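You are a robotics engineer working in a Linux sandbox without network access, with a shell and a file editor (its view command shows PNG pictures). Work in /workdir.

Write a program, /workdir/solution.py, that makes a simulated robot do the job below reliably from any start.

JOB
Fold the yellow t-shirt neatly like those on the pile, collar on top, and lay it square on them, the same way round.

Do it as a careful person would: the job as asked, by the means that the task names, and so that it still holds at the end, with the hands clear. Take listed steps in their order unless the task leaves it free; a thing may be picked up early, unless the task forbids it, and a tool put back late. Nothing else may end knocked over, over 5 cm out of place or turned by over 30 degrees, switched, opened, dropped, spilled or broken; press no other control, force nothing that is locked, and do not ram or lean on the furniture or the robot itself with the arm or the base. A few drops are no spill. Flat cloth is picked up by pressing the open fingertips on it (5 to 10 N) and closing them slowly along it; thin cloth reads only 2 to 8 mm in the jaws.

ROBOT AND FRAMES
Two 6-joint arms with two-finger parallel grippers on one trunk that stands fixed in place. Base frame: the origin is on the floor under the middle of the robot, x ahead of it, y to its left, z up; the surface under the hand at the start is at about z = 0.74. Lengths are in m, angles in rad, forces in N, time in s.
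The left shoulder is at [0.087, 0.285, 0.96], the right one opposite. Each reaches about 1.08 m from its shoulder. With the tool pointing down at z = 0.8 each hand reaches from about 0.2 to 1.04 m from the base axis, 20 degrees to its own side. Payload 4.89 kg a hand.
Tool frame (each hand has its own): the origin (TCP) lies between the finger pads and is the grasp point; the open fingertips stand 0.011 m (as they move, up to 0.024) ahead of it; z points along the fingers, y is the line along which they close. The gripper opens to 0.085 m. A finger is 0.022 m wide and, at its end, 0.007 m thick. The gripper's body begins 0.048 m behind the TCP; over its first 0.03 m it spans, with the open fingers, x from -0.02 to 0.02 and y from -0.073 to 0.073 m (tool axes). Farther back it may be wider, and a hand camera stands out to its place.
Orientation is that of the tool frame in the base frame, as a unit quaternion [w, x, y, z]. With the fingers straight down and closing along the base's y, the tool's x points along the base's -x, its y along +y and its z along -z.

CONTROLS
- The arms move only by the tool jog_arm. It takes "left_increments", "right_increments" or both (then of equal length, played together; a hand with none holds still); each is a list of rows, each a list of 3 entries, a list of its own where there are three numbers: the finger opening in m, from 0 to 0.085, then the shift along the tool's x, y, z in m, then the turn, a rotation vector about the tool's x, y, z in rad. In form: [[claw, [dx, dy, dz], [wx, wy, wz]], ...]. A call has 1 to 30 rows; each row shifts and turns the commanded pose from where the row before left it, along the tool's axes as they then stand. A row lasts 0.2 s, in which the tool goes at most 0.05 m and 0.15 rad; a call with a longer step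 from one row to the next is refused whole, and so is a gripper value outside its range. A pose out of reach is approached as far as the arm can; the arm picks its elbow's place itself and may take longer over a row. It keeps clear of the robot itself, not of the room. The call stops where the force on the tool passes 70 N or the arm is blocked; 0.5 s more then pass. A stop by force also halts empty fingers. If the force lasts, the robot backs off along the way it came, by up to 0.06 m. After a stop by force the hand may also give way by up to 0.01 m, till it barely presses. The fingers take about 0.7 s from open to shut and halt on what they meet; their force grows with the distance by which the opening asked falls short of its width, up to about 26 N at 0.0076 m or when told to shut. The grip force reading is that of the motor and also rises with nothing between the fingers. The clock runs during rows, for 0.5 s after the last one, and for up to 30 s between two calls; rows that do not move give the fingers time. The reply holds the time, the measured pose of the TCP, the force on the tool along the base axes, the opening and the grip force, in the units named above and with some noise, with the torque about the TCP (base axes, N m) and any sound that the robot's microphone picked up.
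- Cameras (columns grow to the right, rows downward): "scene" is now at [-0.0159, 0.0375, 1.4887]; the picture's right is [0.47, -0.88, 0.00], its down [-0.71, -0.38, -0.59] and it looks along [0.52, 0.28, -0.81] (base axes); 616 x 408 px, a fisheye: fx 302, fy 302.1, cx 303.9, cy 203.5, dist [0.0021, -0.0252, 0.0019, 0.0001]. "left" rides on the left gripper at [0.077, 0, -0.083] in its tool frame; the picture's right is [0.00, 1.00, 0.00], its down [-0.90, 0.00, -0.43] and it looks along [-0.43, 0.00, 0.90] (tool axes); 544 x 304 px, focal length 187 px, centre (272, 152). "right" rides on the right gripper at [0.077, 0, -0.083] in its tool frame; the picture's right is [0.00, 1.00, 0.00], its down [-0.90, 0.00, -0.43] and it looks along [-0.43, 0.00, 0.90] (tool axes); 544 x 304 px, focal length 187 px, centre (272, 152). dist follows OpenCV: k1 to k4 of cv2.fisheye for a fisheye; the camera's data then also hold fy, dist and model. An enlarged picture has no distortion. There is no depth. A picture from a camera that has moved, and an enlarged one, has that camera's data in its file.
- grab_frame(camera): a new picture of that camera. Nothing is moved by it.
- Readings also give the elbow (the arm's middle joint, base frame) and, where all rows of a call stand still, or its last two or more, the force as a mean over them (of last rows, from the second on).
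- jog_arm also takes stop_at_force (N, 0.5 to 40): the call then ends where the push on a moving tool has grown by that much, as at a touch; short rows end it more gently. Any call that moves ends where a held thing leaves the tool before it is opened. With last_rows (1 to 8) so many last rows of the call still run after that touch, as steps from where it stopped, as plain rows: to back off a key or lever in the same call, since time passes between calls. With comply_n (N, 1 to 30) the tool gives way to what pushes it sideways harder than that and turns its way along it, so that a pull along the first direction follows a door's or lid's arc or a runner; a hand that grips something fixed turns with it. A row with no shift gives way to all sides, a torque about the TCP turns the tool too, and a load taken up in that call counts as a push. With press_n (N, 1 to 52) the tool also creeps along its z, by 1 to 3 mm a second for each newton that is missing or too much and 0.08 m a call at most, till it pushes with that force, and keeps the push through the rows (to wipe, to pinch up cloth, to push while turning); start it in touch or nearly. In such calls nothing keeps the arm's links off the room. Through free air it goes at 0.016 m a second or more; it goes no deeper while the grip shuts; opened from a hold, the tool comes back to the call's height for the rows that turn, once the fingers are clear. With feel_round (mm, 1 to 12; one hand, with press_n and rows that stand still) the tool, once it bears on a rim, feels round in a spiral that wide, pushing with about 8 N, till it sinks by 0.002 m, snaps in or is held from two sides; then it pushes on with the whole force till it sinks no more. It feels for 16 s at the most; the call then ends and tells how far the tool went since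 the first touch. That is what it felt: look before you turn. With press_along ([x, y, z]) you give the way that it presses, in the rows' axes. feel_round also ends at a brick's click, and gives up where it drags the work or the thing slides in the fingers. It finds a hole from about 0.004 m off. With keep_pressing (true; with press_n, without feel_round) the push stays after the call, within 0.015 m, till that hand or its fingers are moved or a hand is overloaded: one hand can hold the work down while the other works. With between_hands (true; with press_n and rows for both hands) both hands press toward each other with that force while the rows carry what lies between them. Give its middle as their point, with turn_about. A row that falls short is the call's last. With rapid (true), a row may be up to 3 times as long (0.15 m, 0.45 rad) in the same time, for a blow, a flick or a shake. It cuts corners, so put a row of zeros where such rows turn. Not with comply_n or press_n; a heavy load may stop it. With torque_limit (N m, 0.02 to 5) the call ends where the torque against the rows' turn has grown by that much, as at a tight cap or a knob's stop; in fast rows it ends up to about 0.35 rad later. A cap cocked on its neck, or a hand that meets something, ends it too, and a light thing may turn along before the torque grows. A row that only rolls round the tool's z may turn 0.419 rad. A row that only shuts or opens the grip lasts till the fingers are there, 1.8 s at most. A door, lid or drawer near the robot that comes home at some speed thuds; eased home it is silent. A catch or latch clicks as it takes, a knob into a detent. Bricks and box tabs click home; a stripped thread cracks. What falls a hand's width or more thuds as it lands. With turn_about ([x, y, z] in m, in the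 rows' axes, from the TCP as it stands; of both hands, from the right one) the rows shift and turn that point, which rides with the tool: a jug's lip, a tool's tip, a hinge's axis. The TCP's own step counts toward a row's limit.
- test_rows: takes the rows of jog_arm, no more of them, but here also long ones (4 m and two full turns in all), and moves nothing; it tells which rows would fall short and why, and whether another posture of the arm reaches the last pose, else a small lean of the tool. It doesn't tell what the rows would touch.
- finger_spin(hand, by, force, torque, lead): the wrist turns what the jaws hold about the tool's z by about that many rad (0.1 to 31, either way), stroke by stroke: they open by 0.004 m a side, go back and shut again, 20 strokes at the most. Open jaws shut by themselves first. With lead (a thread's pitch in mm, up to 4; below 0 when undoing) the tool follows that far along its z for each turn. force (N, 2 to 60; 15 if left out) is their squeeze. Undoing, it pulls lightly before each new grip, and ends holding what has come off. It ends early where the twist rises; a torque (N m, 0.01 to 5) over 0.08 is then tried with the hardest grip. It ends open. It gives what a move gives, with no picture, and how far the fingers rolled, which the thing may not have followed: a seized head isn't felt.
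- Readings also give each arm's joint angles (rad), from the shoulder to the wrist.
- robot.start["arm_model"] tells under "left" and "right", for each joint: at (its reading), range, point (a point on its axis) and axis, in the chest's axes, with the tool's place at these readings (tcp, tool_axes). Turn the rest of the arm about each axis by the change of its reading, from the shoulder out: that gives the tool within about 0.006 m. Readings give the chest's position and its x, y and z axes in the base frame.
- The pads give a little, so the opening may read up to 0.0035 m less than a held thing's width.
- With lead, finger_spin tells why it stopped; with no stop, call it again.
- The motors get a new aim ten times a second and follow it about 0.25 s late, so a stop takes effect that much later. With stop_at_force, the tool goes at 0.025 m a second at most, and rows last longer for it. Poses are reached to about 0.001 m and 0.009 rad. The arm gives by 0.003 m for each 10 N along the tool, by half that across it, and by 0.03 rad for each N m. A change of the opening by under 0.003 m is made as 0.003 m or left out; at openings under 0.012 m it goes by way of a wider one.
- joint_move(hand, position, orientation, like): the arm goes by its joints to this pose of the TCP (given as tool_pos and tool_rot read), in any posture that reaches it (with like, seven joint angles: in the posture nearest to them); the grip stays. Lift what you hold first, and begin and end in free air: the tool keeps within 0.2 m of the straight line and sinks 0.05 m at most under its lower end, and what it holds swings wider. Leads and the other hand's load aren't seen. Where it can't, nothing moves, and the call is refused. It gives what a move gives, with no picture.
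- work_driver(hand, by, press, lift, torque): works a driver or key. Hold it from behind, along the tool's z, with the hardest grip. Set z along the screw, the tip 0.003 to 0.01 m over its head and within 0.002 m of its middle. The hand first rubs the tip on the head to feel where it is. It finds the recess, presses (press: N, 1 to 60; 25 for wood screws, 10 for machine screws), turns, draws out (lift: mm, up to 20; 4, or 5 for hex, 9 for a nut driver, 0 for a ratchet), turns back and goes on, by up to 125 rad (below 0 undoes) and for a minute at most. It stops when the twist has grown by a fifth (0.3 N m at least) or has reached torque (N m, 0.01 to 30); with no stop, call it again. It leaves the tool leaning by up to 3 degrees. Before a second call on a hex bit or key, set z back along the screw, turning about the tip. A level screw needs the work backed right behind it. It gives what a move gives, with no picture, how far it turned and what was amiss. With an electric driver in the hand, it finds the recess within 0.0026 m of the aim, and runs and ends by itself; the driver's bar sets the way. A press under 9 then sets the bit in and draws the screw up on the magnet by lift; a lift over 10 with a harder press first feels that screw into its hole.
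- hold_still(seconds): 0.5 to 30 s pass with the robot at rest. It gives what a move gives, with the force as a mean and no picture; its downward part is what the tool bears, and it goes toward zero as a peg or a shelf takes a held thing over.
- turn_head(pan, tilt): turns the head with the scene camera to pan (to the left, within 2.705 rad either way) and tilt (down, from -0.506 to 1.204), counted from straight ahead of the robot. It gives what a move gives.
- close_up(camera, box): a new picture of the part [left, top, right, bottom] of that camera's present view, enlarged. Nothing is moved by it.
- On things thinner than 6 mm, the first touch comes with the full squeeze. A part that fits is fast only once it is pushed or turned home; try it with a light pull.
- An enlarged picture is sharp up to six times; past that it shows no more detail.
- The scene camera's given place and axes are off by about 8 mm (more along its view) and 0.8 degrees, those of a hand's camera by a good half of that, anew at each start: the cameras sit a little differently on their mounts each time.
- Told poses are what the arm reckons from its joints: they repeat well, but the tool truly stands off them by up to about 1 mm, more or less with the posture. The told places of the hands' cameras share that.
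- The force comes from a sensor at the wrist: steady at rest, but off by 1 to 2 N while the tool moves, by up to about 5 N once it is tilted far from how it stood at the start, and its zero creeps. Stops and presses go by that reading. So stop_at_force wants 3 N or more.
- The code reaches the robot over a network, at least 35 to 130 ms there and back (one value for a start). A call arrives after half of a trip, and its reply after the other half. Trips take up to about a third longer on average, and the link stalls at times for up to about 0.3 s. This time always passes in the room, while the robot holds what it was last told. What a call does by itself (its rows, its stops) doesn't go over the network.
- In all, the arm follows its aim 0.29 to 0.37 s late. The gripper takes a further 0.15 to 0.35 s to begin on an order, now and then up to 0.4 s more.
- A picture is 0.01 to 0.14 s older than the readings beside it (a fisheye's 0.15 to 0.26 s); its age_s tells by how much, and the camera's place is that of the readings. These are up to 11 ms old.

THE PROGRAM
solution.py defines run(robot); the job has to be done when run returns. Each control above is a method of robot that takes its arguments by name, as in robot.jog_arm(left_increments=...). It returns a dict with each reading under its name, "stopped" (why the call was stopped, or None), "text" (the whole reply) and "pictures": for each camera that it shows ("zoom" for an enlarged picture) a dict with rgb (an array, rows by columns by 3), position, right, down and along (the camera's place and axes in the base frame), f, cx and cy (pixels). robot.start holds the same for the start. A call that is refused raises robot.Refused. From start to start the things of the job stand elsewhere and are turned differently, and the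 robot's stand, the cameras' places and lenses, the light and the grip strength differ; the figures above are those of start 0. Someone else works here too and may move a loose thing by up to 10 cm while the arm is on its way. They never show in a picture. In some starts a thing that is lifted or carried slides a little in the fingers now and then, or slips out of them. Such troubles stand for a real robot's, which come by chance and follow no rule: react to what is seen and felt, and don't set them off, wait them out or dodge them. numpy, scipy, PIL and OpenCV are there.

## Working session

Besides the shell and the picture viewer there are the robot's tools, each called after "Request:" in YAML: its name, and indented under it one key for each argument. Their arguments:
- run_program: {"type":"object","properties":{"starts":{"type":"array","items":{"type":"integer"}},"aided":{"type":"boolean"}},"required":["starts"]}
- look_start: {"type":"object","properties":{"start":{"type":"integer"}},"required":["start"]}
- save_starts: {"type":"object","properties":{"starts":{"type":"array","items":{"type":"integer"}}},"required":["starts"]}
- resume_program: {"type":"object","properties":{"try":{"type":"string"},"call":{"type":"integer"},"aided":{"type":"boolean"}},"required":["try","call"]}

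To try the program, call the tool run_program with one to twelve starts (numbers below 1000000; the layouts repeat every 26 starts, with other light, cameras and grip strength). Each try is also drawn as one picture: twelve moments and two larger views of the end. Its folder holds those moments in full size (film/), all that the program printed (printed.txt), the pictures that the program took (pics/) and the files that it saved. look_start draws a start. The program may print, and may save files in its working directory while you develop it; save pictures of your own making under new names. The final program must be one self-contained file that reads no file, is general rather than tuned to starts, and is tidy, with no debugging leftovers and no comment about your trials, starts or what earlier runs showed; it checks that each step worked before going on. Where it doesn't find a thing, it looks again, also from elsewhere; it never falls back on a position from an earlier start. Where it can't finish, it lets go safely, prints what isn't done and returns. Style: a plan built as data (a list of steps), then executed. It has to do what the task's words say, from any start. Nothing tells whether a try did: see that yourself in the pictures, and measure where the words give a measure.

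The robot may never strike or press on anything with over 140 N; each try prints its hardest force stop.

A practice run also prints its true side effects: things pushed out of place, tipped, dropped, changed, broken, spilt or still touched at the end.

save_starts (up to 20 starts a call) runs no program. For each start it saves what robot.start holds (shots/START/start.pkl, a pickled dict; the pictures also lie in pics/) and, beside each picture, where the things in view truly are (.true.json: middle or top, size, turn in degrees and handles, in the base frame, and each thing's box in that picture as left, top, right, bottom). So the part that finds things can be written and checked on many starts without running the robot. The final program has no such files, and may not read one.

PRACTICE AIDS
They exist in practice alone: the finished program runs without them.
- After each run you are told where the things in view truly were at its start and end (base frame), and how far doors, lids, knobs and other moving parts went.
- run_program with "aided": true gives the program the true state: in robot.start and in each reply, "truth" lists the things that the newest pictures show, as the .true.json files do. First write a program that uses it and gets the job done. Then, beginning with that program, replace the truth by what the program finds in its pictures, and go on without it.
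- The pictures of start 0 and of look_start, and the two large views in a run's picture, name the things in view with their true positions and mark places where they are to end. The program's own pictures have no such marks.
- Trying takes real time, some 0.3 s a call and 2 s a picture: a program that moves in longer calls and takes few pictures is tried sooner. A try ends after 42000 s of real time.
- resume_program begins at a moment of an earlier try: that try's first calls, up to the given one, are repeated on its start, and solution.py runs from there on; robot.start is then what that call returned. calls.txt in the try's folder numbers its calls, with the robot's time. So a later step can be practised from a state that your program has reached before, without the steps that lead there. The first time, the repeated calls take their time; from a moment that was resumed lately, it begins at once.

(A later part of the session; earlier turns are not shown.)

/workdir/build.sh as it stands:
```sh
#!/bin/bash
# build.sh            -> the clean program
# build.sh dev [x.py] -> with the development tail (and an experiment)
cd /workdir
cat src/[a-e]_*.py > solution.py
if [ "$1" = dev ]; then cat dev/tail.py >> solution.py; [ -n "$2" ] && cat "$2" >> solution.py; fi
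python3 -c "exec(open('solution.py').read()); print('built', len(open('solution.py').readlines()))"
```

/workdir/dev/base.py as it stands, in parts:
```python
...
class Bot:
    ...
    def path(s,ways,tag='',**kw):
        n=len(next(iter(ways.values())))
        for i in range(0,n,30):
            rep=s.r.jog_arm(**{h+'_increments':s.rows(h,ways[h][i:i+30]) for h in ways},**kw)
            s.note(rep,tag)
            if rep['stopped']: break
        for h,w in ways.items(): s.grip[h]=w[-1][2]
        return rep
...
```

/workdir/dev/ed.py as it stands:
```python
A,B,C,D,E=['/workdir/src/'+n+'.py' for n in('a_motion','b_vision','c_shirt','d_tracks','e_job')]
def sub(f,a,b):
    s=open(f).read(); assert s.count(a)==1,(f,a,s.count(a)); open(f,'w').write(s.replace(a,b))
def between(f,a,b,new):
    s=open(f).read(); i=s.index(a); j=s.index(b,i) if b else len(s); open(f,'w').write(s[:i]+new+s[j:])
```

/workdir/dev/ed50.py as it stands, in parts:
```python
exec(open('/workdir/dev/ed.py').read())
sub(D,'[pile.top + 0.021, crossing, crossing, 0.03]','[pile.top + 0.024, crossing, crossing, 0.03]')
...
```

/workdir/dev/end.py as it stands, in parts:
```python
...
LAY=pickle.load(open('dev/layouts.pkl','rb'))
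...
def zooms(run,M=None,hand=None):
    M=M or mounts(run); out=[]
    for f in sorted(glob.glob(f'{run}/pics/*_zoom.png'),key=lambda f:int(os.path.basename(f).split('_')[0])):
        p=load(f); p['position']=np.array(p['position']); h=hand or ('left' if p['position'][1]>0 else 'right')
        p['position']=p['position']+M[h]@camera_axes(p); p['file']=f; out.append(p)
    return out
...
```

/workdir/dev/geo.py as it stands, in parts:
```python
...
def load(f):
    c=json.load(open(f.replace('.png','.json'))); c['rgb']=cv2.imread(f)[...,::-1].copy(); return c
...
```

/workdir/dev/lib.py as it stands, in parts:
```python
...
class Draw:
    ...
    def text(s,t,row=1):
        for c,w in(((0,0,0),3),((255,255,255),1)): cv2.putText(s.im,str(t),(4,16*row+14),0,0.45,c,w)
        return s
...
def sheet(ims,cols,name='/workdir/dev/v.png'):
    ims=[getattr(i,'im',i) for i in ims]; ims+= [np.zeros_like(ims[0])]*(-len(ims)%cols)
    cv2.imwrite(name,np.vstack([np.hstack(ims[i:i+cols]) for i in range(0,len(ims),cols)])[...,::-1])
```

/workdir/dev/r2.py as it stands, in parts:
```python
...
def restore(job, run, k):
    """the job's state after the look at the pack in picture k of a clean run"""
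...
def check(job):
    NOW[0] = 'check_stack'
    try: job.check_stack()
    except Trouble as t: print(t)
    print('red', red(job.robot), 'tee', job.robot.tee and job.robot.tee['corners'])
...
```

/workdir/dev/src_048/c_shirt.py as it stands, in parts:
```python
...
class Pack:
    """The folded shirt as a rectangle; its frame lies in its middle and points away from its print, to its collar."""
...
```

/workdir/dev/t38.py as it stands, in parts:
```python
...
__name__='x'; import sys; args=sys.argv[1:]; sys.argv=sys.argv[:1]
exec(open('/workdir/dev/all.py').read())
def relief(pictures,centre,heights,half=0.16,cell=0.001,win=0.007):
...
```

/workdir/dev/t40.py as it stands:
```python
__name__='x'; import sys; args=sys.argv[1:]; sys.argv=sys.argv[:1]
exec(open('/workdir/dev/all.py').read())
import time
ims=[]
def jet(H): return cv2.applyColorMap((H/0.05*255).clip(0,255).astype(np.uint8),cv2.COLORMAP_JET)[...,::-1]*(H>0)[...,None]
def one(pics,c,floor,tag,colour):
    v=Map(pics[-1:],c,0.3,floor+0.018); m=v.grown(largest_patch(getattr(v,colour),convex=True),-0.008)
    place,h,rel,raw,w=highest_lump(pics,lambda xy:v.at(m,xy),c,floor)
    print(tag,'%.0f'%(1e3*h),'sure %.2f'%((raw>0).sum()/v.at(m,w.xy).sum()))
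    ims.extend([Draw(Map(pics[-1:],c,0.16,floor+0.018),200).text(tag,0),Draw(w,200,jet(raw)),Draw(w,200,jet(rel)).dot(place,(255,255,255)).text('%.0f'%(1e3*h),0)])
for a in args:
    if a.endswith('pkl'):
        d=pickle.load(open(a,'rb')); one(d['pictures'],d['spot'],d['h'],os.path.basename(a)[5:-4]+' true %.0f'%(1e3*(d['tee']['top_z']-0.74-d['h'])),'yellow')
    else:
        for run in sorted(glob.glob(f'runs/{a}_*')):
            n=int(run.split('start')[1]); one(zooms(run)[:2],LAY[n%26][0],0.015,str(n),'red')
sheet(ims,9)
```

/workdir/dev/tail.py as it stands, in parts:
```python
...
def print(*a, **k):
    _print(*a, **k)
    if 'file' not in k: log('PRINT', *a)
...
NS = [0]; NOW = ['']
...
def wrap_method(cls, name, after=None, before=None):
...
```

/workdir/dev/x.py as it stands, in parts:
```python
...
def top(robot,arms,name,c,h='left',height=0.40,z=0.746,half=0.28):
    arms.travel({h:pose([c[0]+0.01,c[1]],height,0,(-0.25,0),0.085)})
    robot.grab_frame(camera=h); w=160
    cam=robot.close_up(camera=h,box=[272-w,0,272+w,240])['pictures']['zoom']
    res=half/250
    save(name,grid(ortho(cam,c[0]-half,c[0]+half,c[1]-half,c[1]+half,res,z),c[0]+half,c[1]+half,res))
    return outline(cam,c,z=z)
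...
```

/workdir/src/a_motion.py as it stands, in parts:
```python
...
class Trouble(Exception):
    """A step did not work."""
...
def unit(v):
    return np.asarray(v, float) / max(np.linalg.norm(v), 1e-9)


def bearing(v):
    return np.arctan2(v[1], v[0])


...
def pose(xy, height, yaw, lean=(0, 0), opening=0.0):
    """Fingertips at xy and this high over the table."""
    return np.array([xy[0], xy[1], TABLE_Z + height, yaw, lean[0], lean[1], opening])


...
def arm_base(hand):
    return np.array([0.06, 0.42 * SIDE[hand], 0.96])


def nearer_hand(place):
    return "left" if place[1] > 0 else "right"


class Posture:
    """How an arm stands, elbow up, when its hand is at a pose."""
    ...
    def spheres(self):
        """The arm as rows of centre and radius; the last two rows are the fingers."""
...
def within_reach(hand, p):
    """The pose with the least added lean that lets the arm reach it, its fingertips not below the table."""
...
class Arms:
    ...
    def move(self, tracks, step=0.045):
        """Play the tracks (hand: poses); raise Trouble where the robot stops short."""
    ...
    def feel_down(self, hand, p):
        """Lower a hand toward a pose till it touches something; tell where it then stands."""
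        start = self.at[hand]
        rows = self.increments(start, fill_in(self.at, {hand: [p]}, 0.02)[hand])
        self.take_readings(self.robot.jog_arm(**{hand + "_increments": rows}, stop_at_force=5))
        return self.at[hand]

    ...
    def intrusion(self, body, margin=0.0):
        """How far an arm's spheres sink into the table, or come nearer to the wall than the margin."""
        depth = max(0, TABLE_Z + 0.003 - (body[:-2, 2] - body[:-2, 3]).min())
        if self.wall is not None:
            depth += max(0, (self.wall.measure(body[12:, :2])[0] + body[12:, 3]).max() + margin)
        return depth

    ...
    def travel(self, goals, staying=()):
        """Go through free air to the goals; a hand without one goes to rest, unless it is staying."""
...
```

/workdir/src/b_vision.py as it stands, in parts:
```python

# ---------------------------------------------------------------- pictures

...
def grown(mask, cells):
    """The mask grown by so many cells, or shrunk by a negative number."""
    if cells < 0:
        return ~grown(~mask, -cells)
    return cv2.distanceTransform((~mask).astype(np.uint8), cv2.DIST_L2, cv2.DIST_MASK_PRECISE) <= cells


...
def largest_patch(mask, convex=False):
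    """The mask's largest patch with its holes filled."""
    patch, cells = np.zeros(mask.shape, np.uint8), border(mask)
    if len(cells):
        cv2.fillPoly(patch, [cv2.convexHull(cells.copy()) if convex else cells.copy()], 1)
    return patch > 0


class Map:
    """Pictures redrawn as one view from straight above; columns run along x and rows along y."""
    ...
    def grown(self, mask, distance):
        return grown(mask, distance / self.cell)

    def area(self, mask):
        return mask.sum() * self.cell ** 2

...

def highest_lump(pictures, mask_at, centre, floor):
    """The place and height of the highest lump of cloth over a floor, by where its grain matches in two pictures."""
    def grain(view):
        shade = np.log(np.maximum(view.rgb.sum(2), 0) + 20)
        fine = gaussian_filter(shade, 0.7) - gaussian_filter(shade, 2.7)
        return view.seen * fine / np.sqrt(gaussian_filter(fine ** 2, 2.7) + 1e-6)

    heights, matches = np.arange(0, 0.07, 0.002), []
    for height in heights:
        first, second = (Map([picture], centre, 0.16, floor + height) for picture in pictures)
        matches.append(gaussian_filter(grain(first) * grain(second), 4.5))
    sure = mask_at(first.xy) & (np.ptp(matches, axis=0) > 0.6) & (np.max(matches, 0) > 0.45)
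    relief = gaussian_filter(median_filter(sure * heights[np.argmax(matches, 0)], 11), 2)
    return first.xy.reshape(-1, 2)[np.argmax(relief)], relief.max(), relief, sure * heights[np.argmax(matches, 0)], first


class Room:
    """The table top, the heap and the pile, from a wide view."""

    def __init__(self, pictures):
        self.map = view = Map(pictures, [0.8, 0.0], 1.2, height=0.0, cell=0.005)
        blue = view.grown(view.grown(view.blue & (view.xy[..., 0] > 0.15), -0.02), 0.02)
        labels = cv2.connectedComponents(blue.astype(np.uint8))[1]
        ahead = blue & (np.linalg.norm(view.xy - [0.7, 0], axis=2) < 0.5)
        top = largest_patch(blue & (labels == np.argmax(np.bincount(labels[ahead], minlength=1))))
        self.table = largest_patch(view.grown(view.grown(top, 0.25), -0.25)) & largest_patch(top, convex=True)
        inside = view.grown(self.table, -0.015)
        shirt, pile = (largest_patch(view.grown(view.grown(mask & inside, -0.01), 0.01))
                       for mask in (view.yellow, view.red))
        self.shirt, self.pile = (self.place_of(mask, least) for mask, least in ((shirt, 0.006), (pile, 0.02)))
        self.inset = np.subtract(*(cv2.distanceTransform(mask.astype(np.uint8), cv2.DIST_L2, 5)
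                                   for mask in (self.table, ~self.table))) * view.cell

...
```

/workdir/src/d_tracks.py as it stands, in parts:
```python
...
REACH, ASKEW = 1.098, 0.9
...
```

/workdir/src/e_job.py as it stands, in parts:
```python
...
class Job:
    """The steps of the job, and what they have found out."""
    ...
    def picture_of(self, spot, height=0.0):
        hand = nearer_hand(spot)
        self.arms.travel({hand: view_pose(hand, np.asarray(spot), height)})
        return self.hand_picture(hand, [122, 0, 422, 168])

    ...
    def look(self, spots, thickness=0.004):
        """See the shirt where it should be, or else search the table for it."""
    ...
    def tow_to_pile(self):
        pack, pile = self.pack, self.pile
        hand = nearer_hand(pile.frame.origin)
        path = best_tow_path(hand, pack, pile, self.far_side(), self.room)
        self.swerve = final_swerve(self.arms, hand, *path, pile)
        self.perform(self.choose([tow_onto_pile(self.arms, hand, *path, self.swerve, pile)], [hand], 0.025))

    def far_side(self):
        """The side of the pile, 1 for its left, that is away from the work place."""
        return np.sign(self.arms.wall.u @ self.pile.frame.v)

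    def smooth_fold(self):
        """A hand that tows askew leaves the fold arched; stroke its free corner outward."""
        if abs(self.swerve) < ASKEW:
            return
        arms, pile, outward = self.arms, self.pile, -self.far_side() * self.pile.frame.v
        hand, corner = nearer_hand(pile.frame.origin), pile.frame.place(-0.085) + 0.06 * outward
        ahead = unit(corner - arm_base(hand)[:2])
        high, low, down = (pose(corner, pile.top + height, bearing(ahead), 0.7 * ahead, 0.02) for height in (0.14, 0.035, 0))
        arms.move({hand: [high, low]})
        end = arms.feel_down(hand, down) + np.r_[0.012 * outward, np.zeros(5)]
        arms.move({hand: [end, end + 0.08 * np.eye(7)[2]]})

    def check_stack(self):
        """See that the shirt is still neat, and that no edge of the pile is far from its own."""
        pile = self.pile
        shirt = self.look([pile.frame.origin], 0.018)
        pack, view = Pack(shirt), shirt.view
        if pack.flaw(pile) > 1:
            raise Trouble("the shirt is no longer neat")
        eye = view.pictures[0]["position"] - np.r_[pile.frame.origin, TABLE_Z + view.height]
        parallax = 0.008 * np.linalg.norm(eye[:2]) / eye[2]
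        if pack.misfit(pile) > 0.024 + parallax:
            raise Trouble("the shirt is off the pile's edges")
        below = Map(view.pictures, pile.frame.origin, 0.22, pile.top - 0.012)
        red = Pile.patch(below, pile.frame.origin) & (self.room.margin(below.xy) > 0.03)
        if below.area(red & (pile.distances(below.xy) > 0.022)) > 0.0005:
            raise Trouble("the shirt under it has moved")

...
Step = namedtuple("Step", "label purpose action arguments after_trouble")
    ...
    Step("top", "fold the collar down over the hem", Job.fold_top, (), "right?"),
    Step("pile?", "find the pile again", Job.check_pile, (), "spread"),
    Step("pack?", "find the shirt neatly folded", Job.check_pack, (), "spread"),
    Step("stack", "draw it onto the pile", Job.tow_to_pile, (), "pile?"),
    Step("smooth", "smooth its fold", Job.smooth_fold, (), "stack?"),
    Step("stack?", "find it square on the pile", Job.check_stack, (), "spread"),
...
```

View /workdir/dev/v.png

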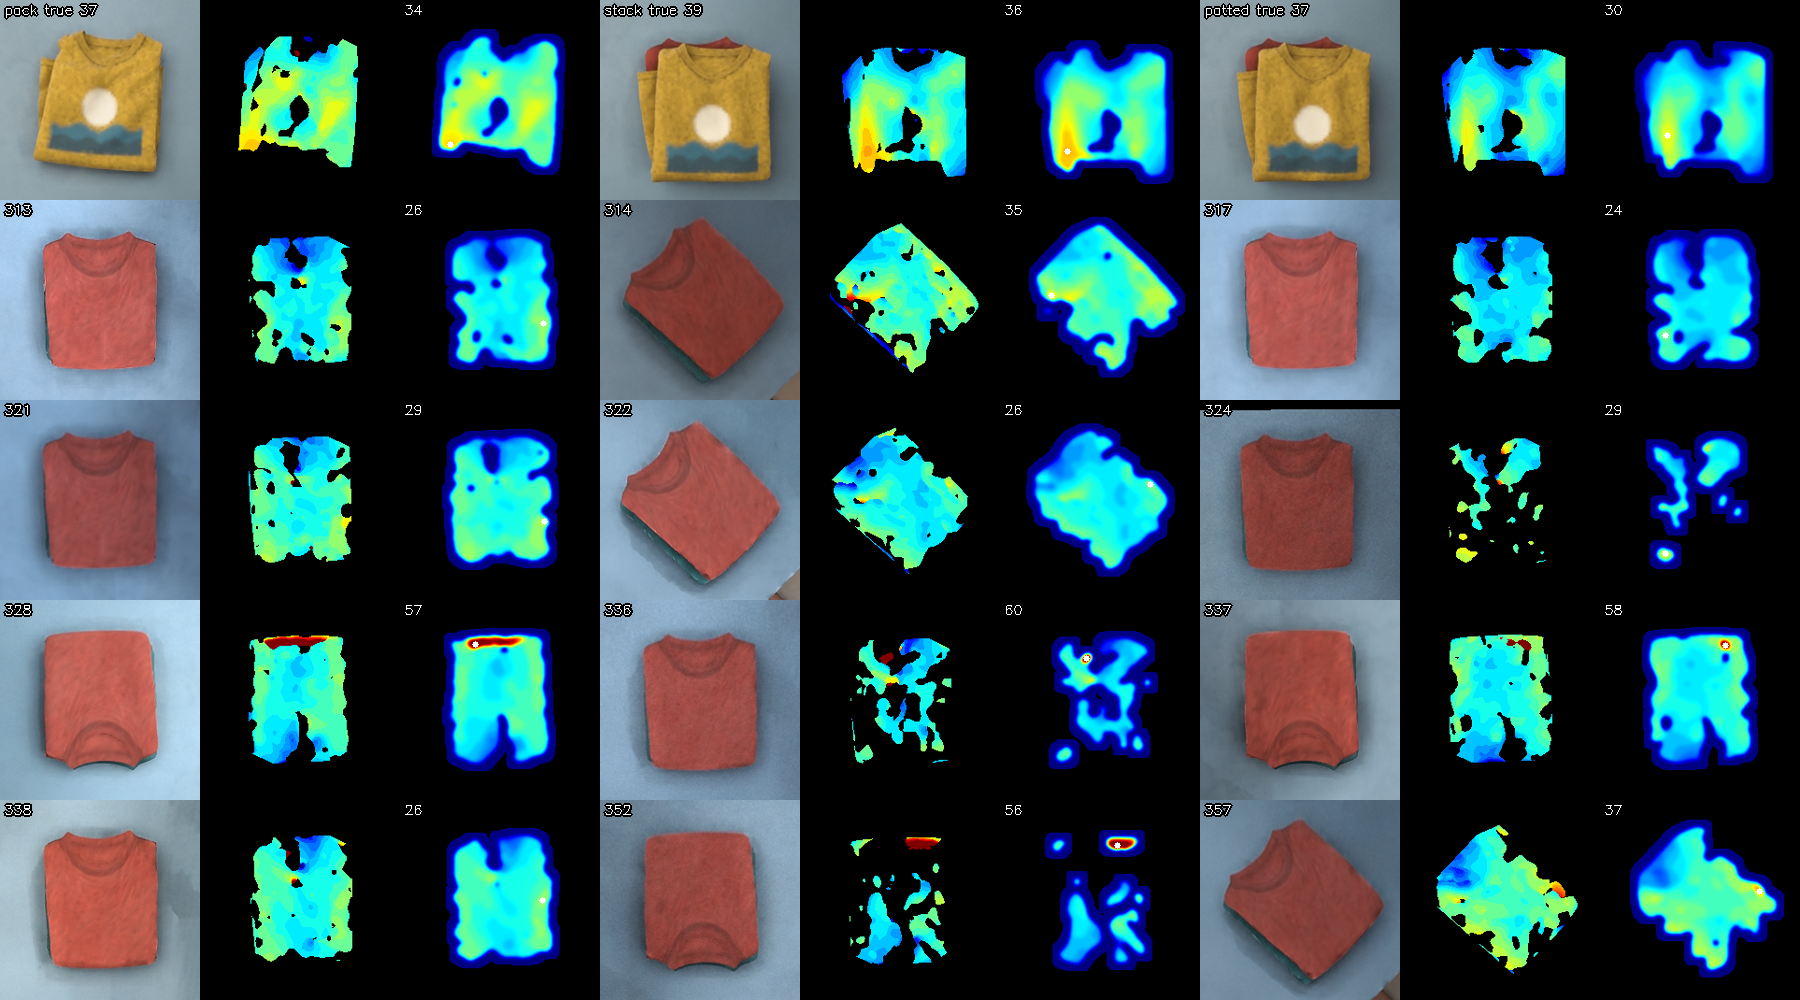

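```bash
cd /workdir; cat > dev/ed51.py <<'E'
exec(open('/workdir/dev/ed.py').read())
sub(B,'fine = gaussian_filter(shade, 0.7) - gaussian_filter(shade, 2.7)','fine = gaussian_filter(shade, 1.0, order=(1, 0))')
sub(B,'+ 1e-6)\n\n    heights','+ 1e-8)\n\n    heights')
E
python3 dev/ed51.py; time python3 dev/t40.py runs/049_start312/pair_{pack,stack,patted}.pkl 048;  cp dev/v.png dev/w.png; python3 dev/t40.py 044 042 | tr '\n' ';'
```

```text
pack true 37 34 sure 0.85
stack true 39 32 sure 0.83
patted true 37 30 sure 0.88
313 28 sure 0.81
314 68 sure 0.87
317 24 sure 0.84
321 30 sure 0.83
322 62 sure 0.86
324 29 sure 0.35
328 25 sure 0.91
336 26 sure 0.49
337 26 sure 0.88
338 26 sure 0.85
352 28 sure 0.42
357 55 sure 0.84
287 28 sure 0.91;290 28 sure 0.67;295 27 sure 0.75;296 32 sure 0.89;302 26 sure 0.83;310 28 sure 0.80;311 30 sure 0.72;312 22 sure 0.93;320 67 sure 0.87;326 24 sure 0.53;331 49 sure 0.83;345 30 sure 0.68;277 24 sure 0.77;278 30 sure 0.82;280 30 sure 0.88;282 64 sure 0.82;283 34 sure 0.58;288 65 sure 0.94;294 64 sure 0.85;298 30 sure 0.78;299 30 sure 0.90;300 26 sure 0.89;305 29 sure 0.64;307 27 sure 0.84;
real	0m16.932s
user	0m15.749s
sys	0m0.504s
```

View /workdir/dev/w.png

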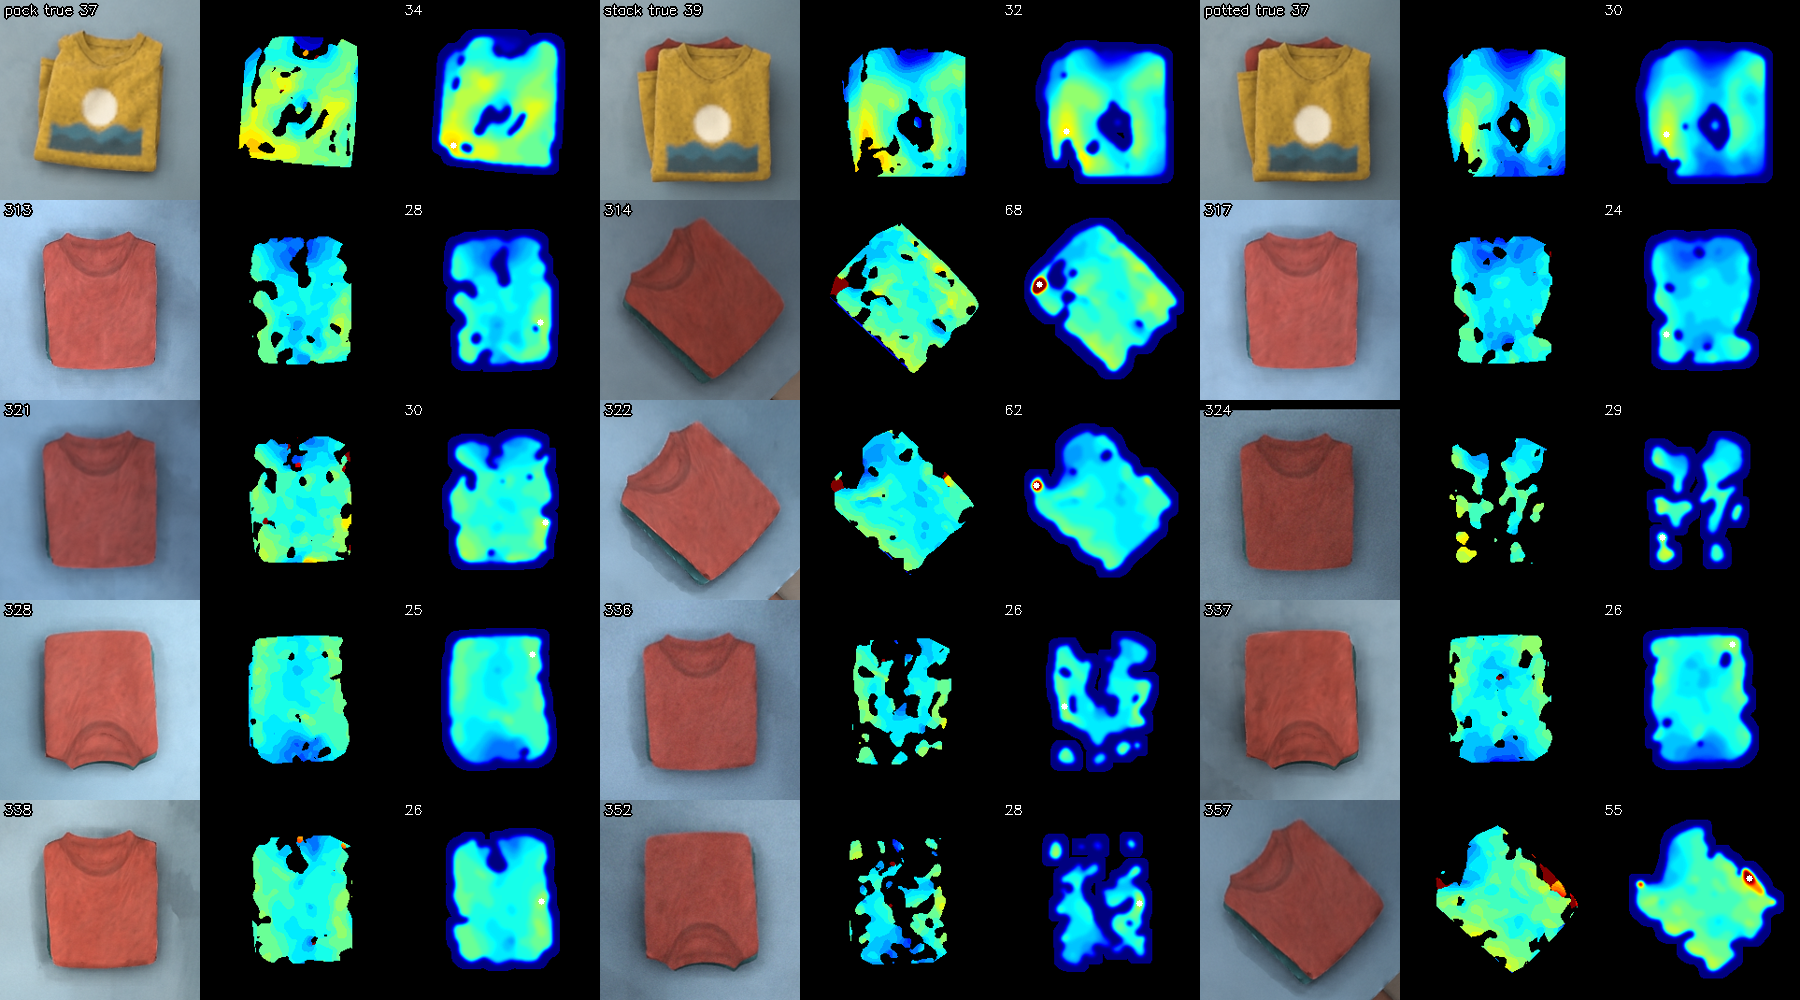

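```bash
cd /workdir; cat > dev/ed52.py <<'E'
exec(open('/workdir/dev/ed.py').read())
between(B,'def highest_lump','class Room:','''def highest_lump(pictures, centre, floor):
    """Place and height of the shirt's highest lump, by where its grain matches in two pictures taken apart along y."""
    def grain(view):
        shade = np.log(np.maximum(view.rgb.sum(2), 0) + 20)
        slope = gaussian_filter(shade, 1.0, order=(1, 0)) * view.grown(largest_patch(view.yellow, convex=True), -0.006)
        return slope / np.sqrt(gaussian_filter(slope ** 2, 2.7) + 1e-8)

    heights, matches = np.arange(0, 0.07, 0.002), []
    for height in heights:
        first, second = (Map([picture], centre, 0.16, floor + height) for picture in pictures)
        matches.append(gaussian_filter(grain(first) * grain(second), 4.5))
    sure = (np.max(matches, 0) > 0.45) & (np.ptp(matches, axis=0) > 0.55)
    relief = gaussian_filter(median_filter(sure * heights[np.argmax(matches, 0)], 11), 2)
    return first.xy.reshape(-1, 2)[np.argmax(relief)], relief.max()


''')
E
python3 dev/ed52.py; cat > dev/t40.py <<'E'
__name__='x'; import sys; args=sys.argv[1:]; sys.argv=sys.argv[:1]
exec(open('/workdir/dev/all.py').read())
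ims=[]
src=open('/workdir/src/b_vision.py').read(); src=src[src.index('def highest_lump'):src.index('class Room')].rstrip()+', relief, sure * heights[np.argmax(matches, 0)], first\n'
def jet(H): return cv2.applyColorMap((H/0.05*255).clip(0,255).astype(np.uint8),cv2.COLORMAP_JET)[...,::-1]*(H>0)[...,None]
def one(pics,c,floor,tag,colour='yellow'):
    exec(src.replace('view.yellow','view.'+colour),globals())
    place,h,rel,raw,w=highest_lump(pics,c,floor)
    print(tag,'%.0f'%(1e3*h),'median %.0f'%(1e3*np.median(raw[raw>0])),'sure %.2f'%(w.area(raw>0)/0.035))
    ims.extend([Draw(Map(pics[-1:],c,0.16,floor+0.018),200).text(tag,0),Draw(w,200,jet(raw)),Draw(w,200,jet(rel)).dot(place,(255,255,255)).text('%.0f'%(1e3*h),0)])
for a in args:
    if a.endswith('pkl'):
        d=pickle.load(open(a,'rb')); one(d['pictures'],d['spot'],d['h'],os.path.basename(a)[5:-4]+' true %.0f'%(1e3*(d['tee']['top_z']-0.74-d['h'])),'yellow')
    else:
        for run in sorted(glob.glob(f'runs/{a}_*')):
            n=int(run.split('start')[1]); one(zooms(run)[:2],LAY[n%26][0],0.015,str(n),'red')
if ims: sheet(ims,9)
E
python3 dev/t40.py 044 042 | tr '\n' ';'; time python3 dev/t40.py runs/049_start312/pair_{pack,stack,patted}.pkl 048
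```

```text
287 28 median 20 sure 0.90;290 27 median 20 sure 0.65;295 28 median 20 sure 0.74;296 26 median 18 sure 0.84;302 26 median 20 sure 0.80;310 28 median 22 sure 0.76;311 33 median 22 sure 0.72;312 22 median 16 sure 0.93;320 28 median 22 sure 0.83;326 25 median 18 sure 0.52;331 28 median 22 sure 0.81;345 32 median 22 sure 0.68;277 24 median 18 sure 0.74;278 28 median 20 sure 0.80;280 30 median 22 sure 0.83;282 25 median 18 sure 0.80;283 34 median 24 sure 0.54;288 28 median 22 sure 0.89;294 26 median 20 sure 0.81;298 30 median 20 sure 0.77;299 30 median 24 sure 0.87;300 27 median 20 sure 0.86;305 28 median 22 sure 0.61;307 28 median 22 sure 0.81;pack true 37 34 median 24 sure 0.84
stack true 39 33 median 20 sure 0.95
patted true 37 30 median 18 sure 1.02
313 27 median 18 sure 0.79
314 28 median 22 sure 0.83
317 24 median 18 sure 0.81
321 27 median 22 sure 0.78
322 26 median 20 sure 0.83
324 30 median 22 sure 0.34
328 26 median 20 sure 0.88
336 28 median 20 sure 0.49
337 26 median 20 sure 0.85
338 26 median 20 sure 0.82
352 28 median 18 sure 0.41
357 28 median 22 sure 0.83
real	0m18.060s
user	0m17.422s
sys	0m0.762s
```

View /workdir/dev/v.png

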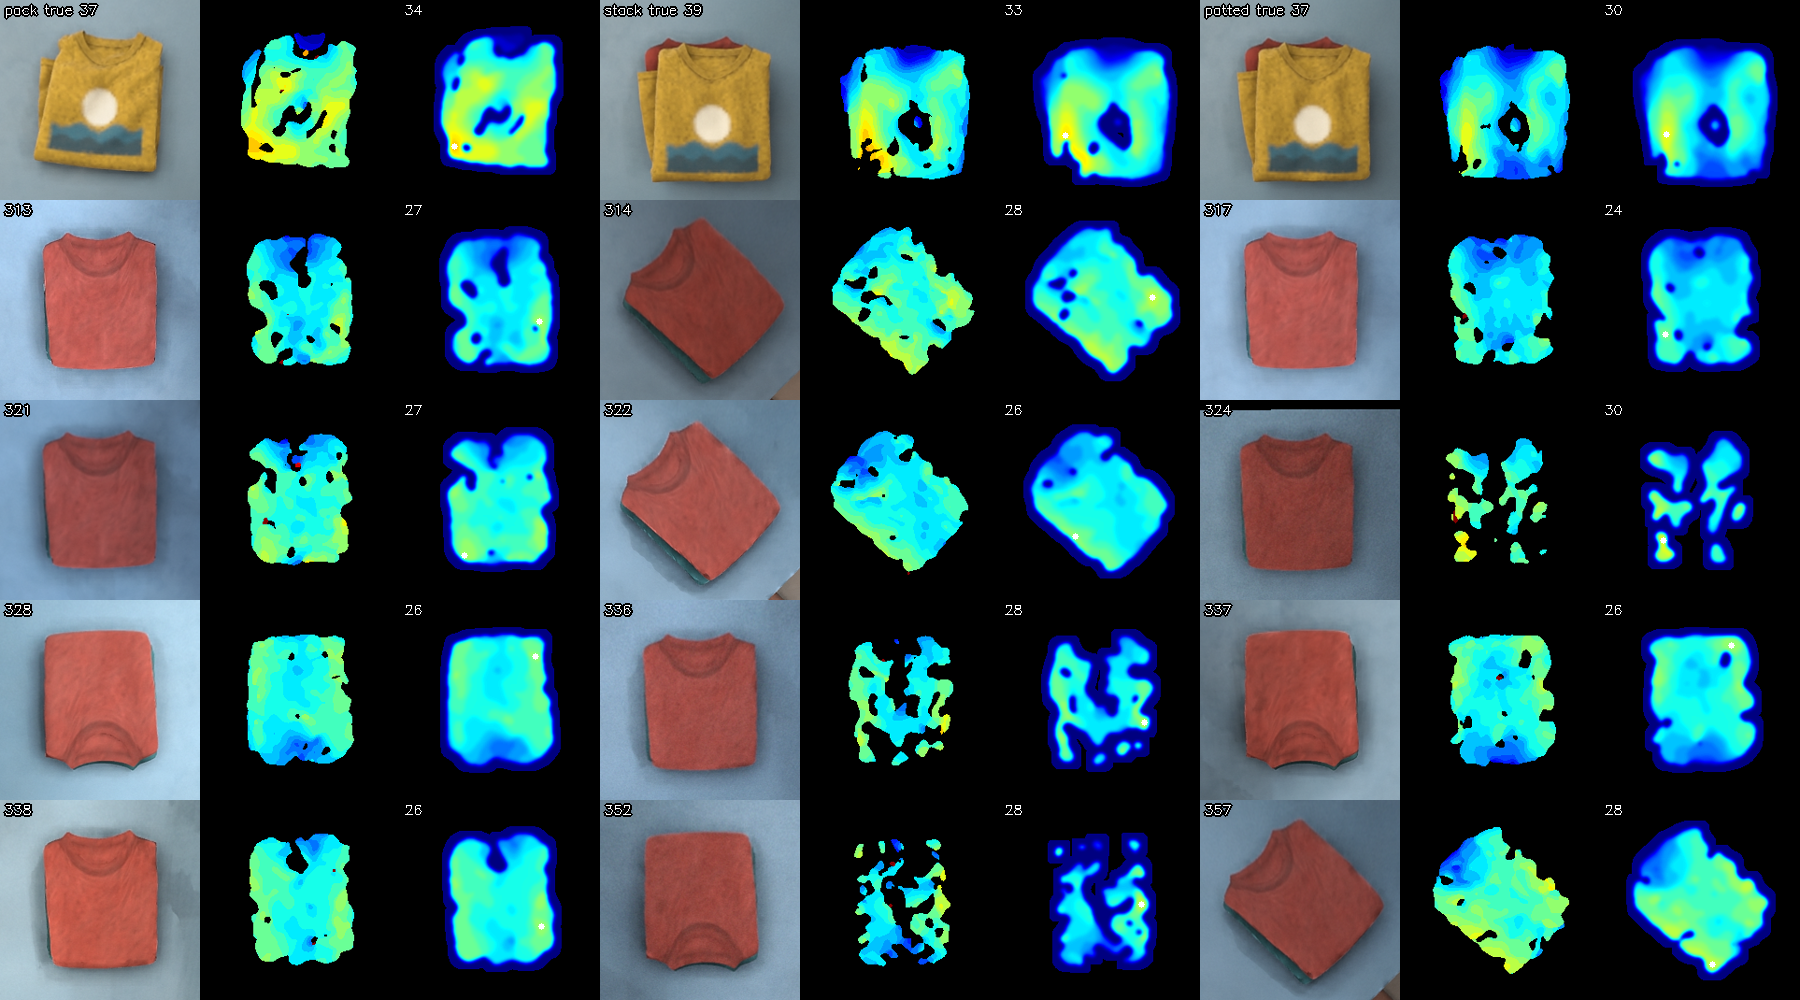

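```bash
cd /workdir; tail -18 runs/048_start322/calls.txt | cut -c1-100; ls runs/048_start322/pics | tail -12; cat > dev/t41.py <<'E'
exec(open('/workdir/dev/lib.py').read())
for lean in np.arange(0,1.3,0.1):
    ds=[d for d in np.arange(0.7,1.15,0.002) if Posture('right',pose(arm_base('right')[:2]+[d,0],0.045,0,(lean,0))).strain==0]
    print(round(lean,1),round(max(ds),3))
E
python3 dev/t41.py
```

```text
304 717.1 s close_up
305 721.7 s jog_arm
306 726.7 s jog_arm
307 730.9 s jog_arm
308 731.0 s close_up
309 734.5 s jog_arm
310 734.6 s close_up
311 739.9 s jog_arm
312 740.0 s close_up
313 745.1 s jog_arm
314 751.9 s jog_arm
315 757.1 s jog_arm
316 761.1 s jog_arm
317 762.9 s jog_arm
318 764.3 s jog_arm
319 766.5 s jog_arm
320 766.6 s close_up
321 770.8 s jog_arm
348_zoom.json
348_zoom.png
350_zoom.json
350_zoom.png
354_zoom.json
354_zoom.png
356_zoom.json
356_zoom.png
358_zoom.json
358_zoom.png
367_zoom.json
367_zoom.png
0.0 0.908
0.1 0.936
0.2 0.962
0.3 0.986
0.4 1.01
0.5 1.03
0.6 1.046
0.7 1.062
0.8 1.072
0.9 1.08
1.0 1.084
1.1 1.084
1.2 1.08
```

```bash
cd /workdir; cat > dev/ed53.py <<'E'
exec(open('/workdir/dev/ed.py').read())
sub(B,'''    """Place and height of the shirt's highest lump, by where its grain matches in two pictures taken apart along y."""''',
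'''    """Where the folded shirt stands highest over the rest of its top, and by how much.

    Its heights are those at which its grain matches in two pictures taken apart along y.
    """''')
sub(B,'''    relief = gaussian_filter(median_filter(sure * heights[np.argmax(matches, 0)], 11), 2)
    return first.xy.reshape(-1, 2)[np.argmax(relief)], relief.max()
''','''    top = heights[np.argmax(matches, 0)]
    relief = gaussian_filter(median_filter(sure * top, 11), 2)
    return first.xy.reshape(-1, 2)[np.argmax(relief)], relief.max() - np.median(top[sure]) if sure.any() else 0.0
''')
between(E,'    def smooth_fold(self):','    def check_stack','''    def press(self, place, floor, lean=0.0, stroke=(0, 0)):
        """Press the fingertips on the folded shirt and stroke it so far; tell whether the place was in reach."""
        arms, hand, up = self.arms, nearer_hand(place), np.eye(7)[2]
        ahead = unit(place - arm_base(hand)[:2])
        down = within_reach(hand, pose(place, floor, bearing(ahead), lean * ahead, 0.02))
        if np.linalg.norm(down[4:6]) > 0.85 or arms.intrusion(Posture(hand, down).spheres()) > 0.01:
            return False
        arms.travel({hand: down + 0.14 * up})
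        arms.move({hand: [down + 0.035 * up]})
        end = arms.feel_down(hand, down) + np.r_[stroke, np.zeros(5)]
        arms.move({hand: [end, end + 0.14 * up]})
        return True

    def pat_down(self, middle, floor):
        """Press down the lumps of the folded shirt that lies here."""
        aside = middle + 0.14 * unit([0, arm_base(nearer_hand(middle))[1] - middle[1]])
        for pats in range(5):
            place, height = highest_lump([self.picture_of(spot, floor) for spot in (aside, middle)], middle, floor)
            if height < 0.014 or pats == 4 or not self.press(place, floor):
                break
        if height > 0.022:
            raise Trouble("a lump stays in the folded shirt")

    def smooth_pack(self):
        self.pat_down(self.frame.place(self.length - 1.5 * self.pile.size[0]), 0.0)

    def smooth_stack(self):
        """Stroke the fold's free corner outward if the hand towed askew, which leaves it arched; then pat the top."""
        pile, outward = self.pile, -self.far_side() * self.pile.frame.v
        if abs(self.swerve) >= ASKEW:
            self.press(pile.frame.place(-0.085) + 0.06 * outward, pile.top, 0.7, 0.012 * outward)
        self.pat_down(pile.frame.origin, pile.top)

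''')
sub(E,'''    Step("smooth", "smooth its fold", Job.smooth_fold, (), "stack?"),''','''    Step("smooth", "smooth it there", Job.smooth_stack, (), "spread"),''')
sub(E,'''    Step("pile?", "find the pile again"''','''    Step("pat", "pat it flat", Job.smooth_pack, (), "spread"),
    Step("pile?", "find the pile again"''')
E
python3 dev/ed53.py; ./build.sh
cat >> dev/tail.py <<'E'
_lump = highest_lump; ROBOT = []
def highest_lump(pictures, centre, floor):
    r = _lump(pictures, centre, floor); NS[0] += 1; tee = ROBOT[0].tee if ROBOT else None
    with open(f'pair_{NS[0]:02d}.pkl', 'wb') as f: pickle.dump(dict(pictures=pictures, spot=centre, h=floor, tee=tee), f)
    print('lump', NS[0], 'floor %.3f' % floor, r[0], '%.0f' % (1e3 * r[1]), tee and (tee['top_z'], tee['centre'])); return r
wrap_method(Job, '__init__', lambda job, r, robot: ROBOT.append(robot))
E
cat > dev/r2b.py <<'E'
def attempt(f, *a):
    try: f(*a)
    except Trouble as t: print(t)
def main(robot):
    job = Job(robot); restore(job, '048', 356)
    attempt(job.pat_down, job.pack.frame.origin, 0.0)
    job.pack = Pack(job.look([job.pack.frame.origin], 0.016))
    job.tow_to_pile()
    attempt(job.smooth_stack)
    check(job)
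E
sed -i 's/^src=open.*$/src=open("\/workdir\/src\/b_vision.py").read(); src=src[src.index("def highest_lump"):src.index("class Room")].rstrip()+", relief, sure * top, first\\n"/' dev/t40.py; python3 dev/t40.py runs/049_start312/pair_{pack,stack,patted}.pkl
./build.sh dev dev/r2.py
```

```text
built 1493
pack true 37 10 median 24 sure 0.84
stack true 39 13 median 20 sure 0.95
patted true 37 12 median 18 sure 1.02
built 1625
```

Request:
resume_program:
  try: "048_start322"
  call: 310
  aided: true

```text
start 322: the program ran to its end; ended at 798 s after 35 calls; force stops 0; side effects: none; picture: runs/050_start322/film.png
truly, at the start (base frame, m): yellow t-shirt middle [0.705, -0.101, 0.774], its own corners (two of the hem, then the upper outer ends) [[0.711, -0.137, 0.741], [0.675, -0.089, 0.741], [0.615, -0.058, 0.741], [0.772, -0.104, 0.741]], the middle of its top edge [0.684, -0.079, 0.803], 17% lying open
truly, at the end (base frame, m): yellow t-shirt middle [1.132, -0.586, 0.795], its own corners (two of the hem, then the upper outer ends) [[1.158, -0.473, 0.8], [1.228, -0.548, 0.793], [1.145, -0.642, 0.8], [1.107, -0.532, 0.797]], the middle of its top edge [1.208, -0.514, 0.793], 27% lying open; folded red t-shirt middle [1.138, -0.58, 0.771], turned -44.0 degrees; folded teal t-shirt middle [1.142, -0.57, 0.75], turned -46.0 degrees
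lump 1 floor 0.000 [ 0.819 -0.024] 17 (0.786, [0.855, -0.006, 0.756])
lump 2 floor 0.000 [ 0.802 -0.06 ] 8 (0.787, [0.854, -0.006, 0.755])
lump 4 floor 0.038 [ 1.121 -0.577] 15 (0.826, [1.132, -0.586, 0.797])
lump 5 floor 0.038 [ 1.121 -0.631] 6 (0.82, [1.132, -0.586, 0.795])
Offset [-0.     0.003  0.022  0.222  0.183  0.445  0.007]
red ([1.138, -0.58, 0.771], -44.0, 0) tee [[1.011, -0.597, 0.785], [1.129, -0.718, 0.788], [1.271, -0.582, 0.786], [1.134, -0.452, 0.81]]
```

```bash
cd /workdir; ls runs/050_start322; python3 dev/t40.py runs/050_start322/pair_*.pkl; python3 - <<'E'
import cv2,numpy as np,pickle,glob
ims=[]
for f in sorted(glob.glob('runs/050_start322/pair_*.pkl')):
    a=pickle.load(open(f,'rb'))['pictures'][1]['rgb'][...,::-1]; w=a.shape[1]; ims.append(cv2.resize(a[:,w//5:w-w//5],(450,420),interpolation=cv2.INTER_CUBIC))
top=cv2.imread('dev/v.png'); cv2.imwrite('dev/v.png',np.vstack([top,np.hstack(ims)]))
E
cut -c1-200 runs/050_start322/log.txt | grep -v "COLLAR\|PACK" | tail -26
```

```text
calls.txt
film
film.png
log.txt
look03_.pkl
look06_check_stack.pkl
pair_01.pkl
pair_02.pkl
pair_04.pkl
pair_05.pkl
pics
printed.txt
solution.py
v03_.png
v06_check_stack.png
01 true 46 17 median 28 sure 0.69
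02 true 47 8 median 28 sure 0.77
04 true 48 15 median 30 sure 0.57
05 true 42 6 median 32 sure 0.58
[ 3976]   #9 t=748.3 l:[0.36  0.31  1.026] F[0.9, 0.0, -0.8] w0.0247 r:[ 0.833 -0.163  1.112] F[0.9, 0.6, -0.3] w0.0851 
[ 3978]   #11 t=749.8 l:[0.36  0.31  1.026] F[0.6, 0.0, -0.7] w0.0247 r:[ 0.818 -0.035  1.109] F[1.4, -1.0, -1.0] w0.0851 
[ 3979] PRINT lump 2 floor 0.000 [ 0.802 -0.06 ] 8 (0.787, [0.854, -0.006, 0.755])
[ 3980] LOOK 3 call 13 area 0.038 {'name': 'yellow t-shirt', 'centre': [0.854, -0.006, 0.755], 'corners': [[0.754, -0.096, 0.749], [0.938, -0.11, 0.742], [0.96, 0.076, 0.762], [0.771, 0.091, 0.751]], 
[ 3982] PERFORM {'right': array([ 0.724, -0.059,  0.763,  1.443,  0.893, -0.115,  0.045])}
[ 3986]   #14 t=755.9 l:[0.36  0.31  1.026] F[0.7, -0.1, -1.0] w0.0247 r:[ 0.705 -0.057  0.875] F[1.6, -1.0, -3.1] w0.0452 
[ 4041]   #16 t=761.2 l:[0.36  0.31  1.026] F[0.7, -0.1, -1.0] w0.0247 r:[ 0.763 -0.05   0.778] F[0.7, 0.3, -2.8] w0.0076 
[ 4129]   #17 t=768.0 l:[0.36  0.31  1.026] F[0.7, -0.2, -1.1] w0.0247 r:[ 1.115 -0.265  0.783] F[1.3, -0.8, -2.8] w0.0068 
[ 4185]   #18 t=773.8 l:[0.36  0.31  1.026] F[0.8, 0.0, -1.0] w0.0247 r:[ 1.061 -0.712  0.914] F[0.7, 0.5, -3.5] w0.03 
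[ 4187]   #19 t=777.2 l:[0.36  0.31  1.026] F[0.9, 0.0, -1.1] w0.0247 r:[ 1.023 -0.602  0.936] F[1.4, -1.0, -2.6] w0.0201 
[ 4190]   #20 t=778.6 l:[0.36  0.31  1.026] F[0.9, -0.2, -1.1] w0.0247 r:[ 1.024 -0.602  0.832] F[0.9, -0.8, -2.1] w0.0201 
[ 4209]   #21 t=780.5 l:[0.36  0.31  1.026] F[0.8, -0.4, -1.0] w0.0247 r:[ 1.023 -0.602  0.814] F[0.7, -0.5, -0.2] w0.0201 stopped in row 2 (right hand): the force on the tool changed by as much as wa
[ 4222]   #22 t=782.3 l:[0.36  0.31  1.026] F[0.9, -0.1, -1.2] w0.0247 r:[ 1.015 -0.594  0.953] F[1.0, -0.5, -3.2] w0.0201 
[ 4223]   #23 t=784.3 l:[0.36  0.31  1.026] F[0.7, -0.2, -1.1] w0.0247 r:[ 0.979 -0.438  1.113] F[0.8, -0.8, -2.0] w0.0851 
[ 4225]   #25 t=785.8 l:[0.36  0.309 1.026] F[0.5, -0.4, -1.2] w0.0247 r:[ 0.979 -0.558  1.115] F[1.1, -0.3, -1.5] w0.0851 
[ 4226] PRINT lump 4 floor 0.038 [ 1.121 -0.577] 15 (0.826, [1.132, -0.586, 0.797])
[ 4227]   #27 t=788.4 l:[0.36  0.31  1.026] F[0.8, -0.5, -1.2] w0.0247 r:[ 1.104 -0.576  0.934] F[0.4, -0.6, -2.8] w0.0201 
[ 4231]   #28 t=789.7 l:[0.36  0.31  1.026] F[0.8, -0.6, -1.1] w0.0247 r:[ 1.105 -0.576  0.831] F[1.4, -0.7, -2.6] w0.0205 
[ 4253]   #29 t=791.6 l:[0.36  0.31  1.026] F[0.8, -0.3, -1.1] w0.0247 r:[ 1.105 -0.575  0.815] F[0.0, -0.8, -0.9] w0.0205 stopped in row 2 (right hand): the force on the tool changed by as much as wa
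[ 4268]   #30 t=793.4 l:[0.36  0.31  1.026] F[0.8, -0.5, -1.1] w0.0247 r:[ 1.104 -0.575  0.952] F[1.0, 0.0, -2.8] w0.0205 
[ 4269]   #31 t=795.4 l:[0.36  0.31  1.026] F[0.5, -0.3, -1.1] w0.0247 r:[ 0.977 -0.438  1.114] F[0.2, -0.5, -2.0] w0.0851 
[ 4270]   #33 t=796.9 l:[0.361 0.309 1.026] F[0.7, -0.4, -1.1] w0.0247 r:[ 0.979 -0.559  1.116] F[1.0, -0.5, -0.9] w0.0851 
[ 4271] PRINT lump 5 floor 0.038 [ 1.121 -0.631] 6 (0.82, [1.132, -0.586, 0.795])
[ 4272] LOOK 6 call 35 area 0.028 {'name': 'yellow t-shirt', 'centre': [1.132, -0.586, 0.795], 'corners': [[1.011, -0.597, 0.785], [1.129, -0.718, 0.788], [1.271, -0.582, 0.786], [1.134, -0.452, 0.81]
[ 4272] PRINT Offset [-0.     0.003  0.022  0.222  0.183  0.445  0.007]
[ 4272] PRINT red ([1.138, -0.58, 0.771], -44.0, 0) tee [[1.011, -0.597, 0.785], [1.129, -0.718, 0.788], [1.271, -0.582, 0.786], [1.134, -0.452, 0.81]]
```

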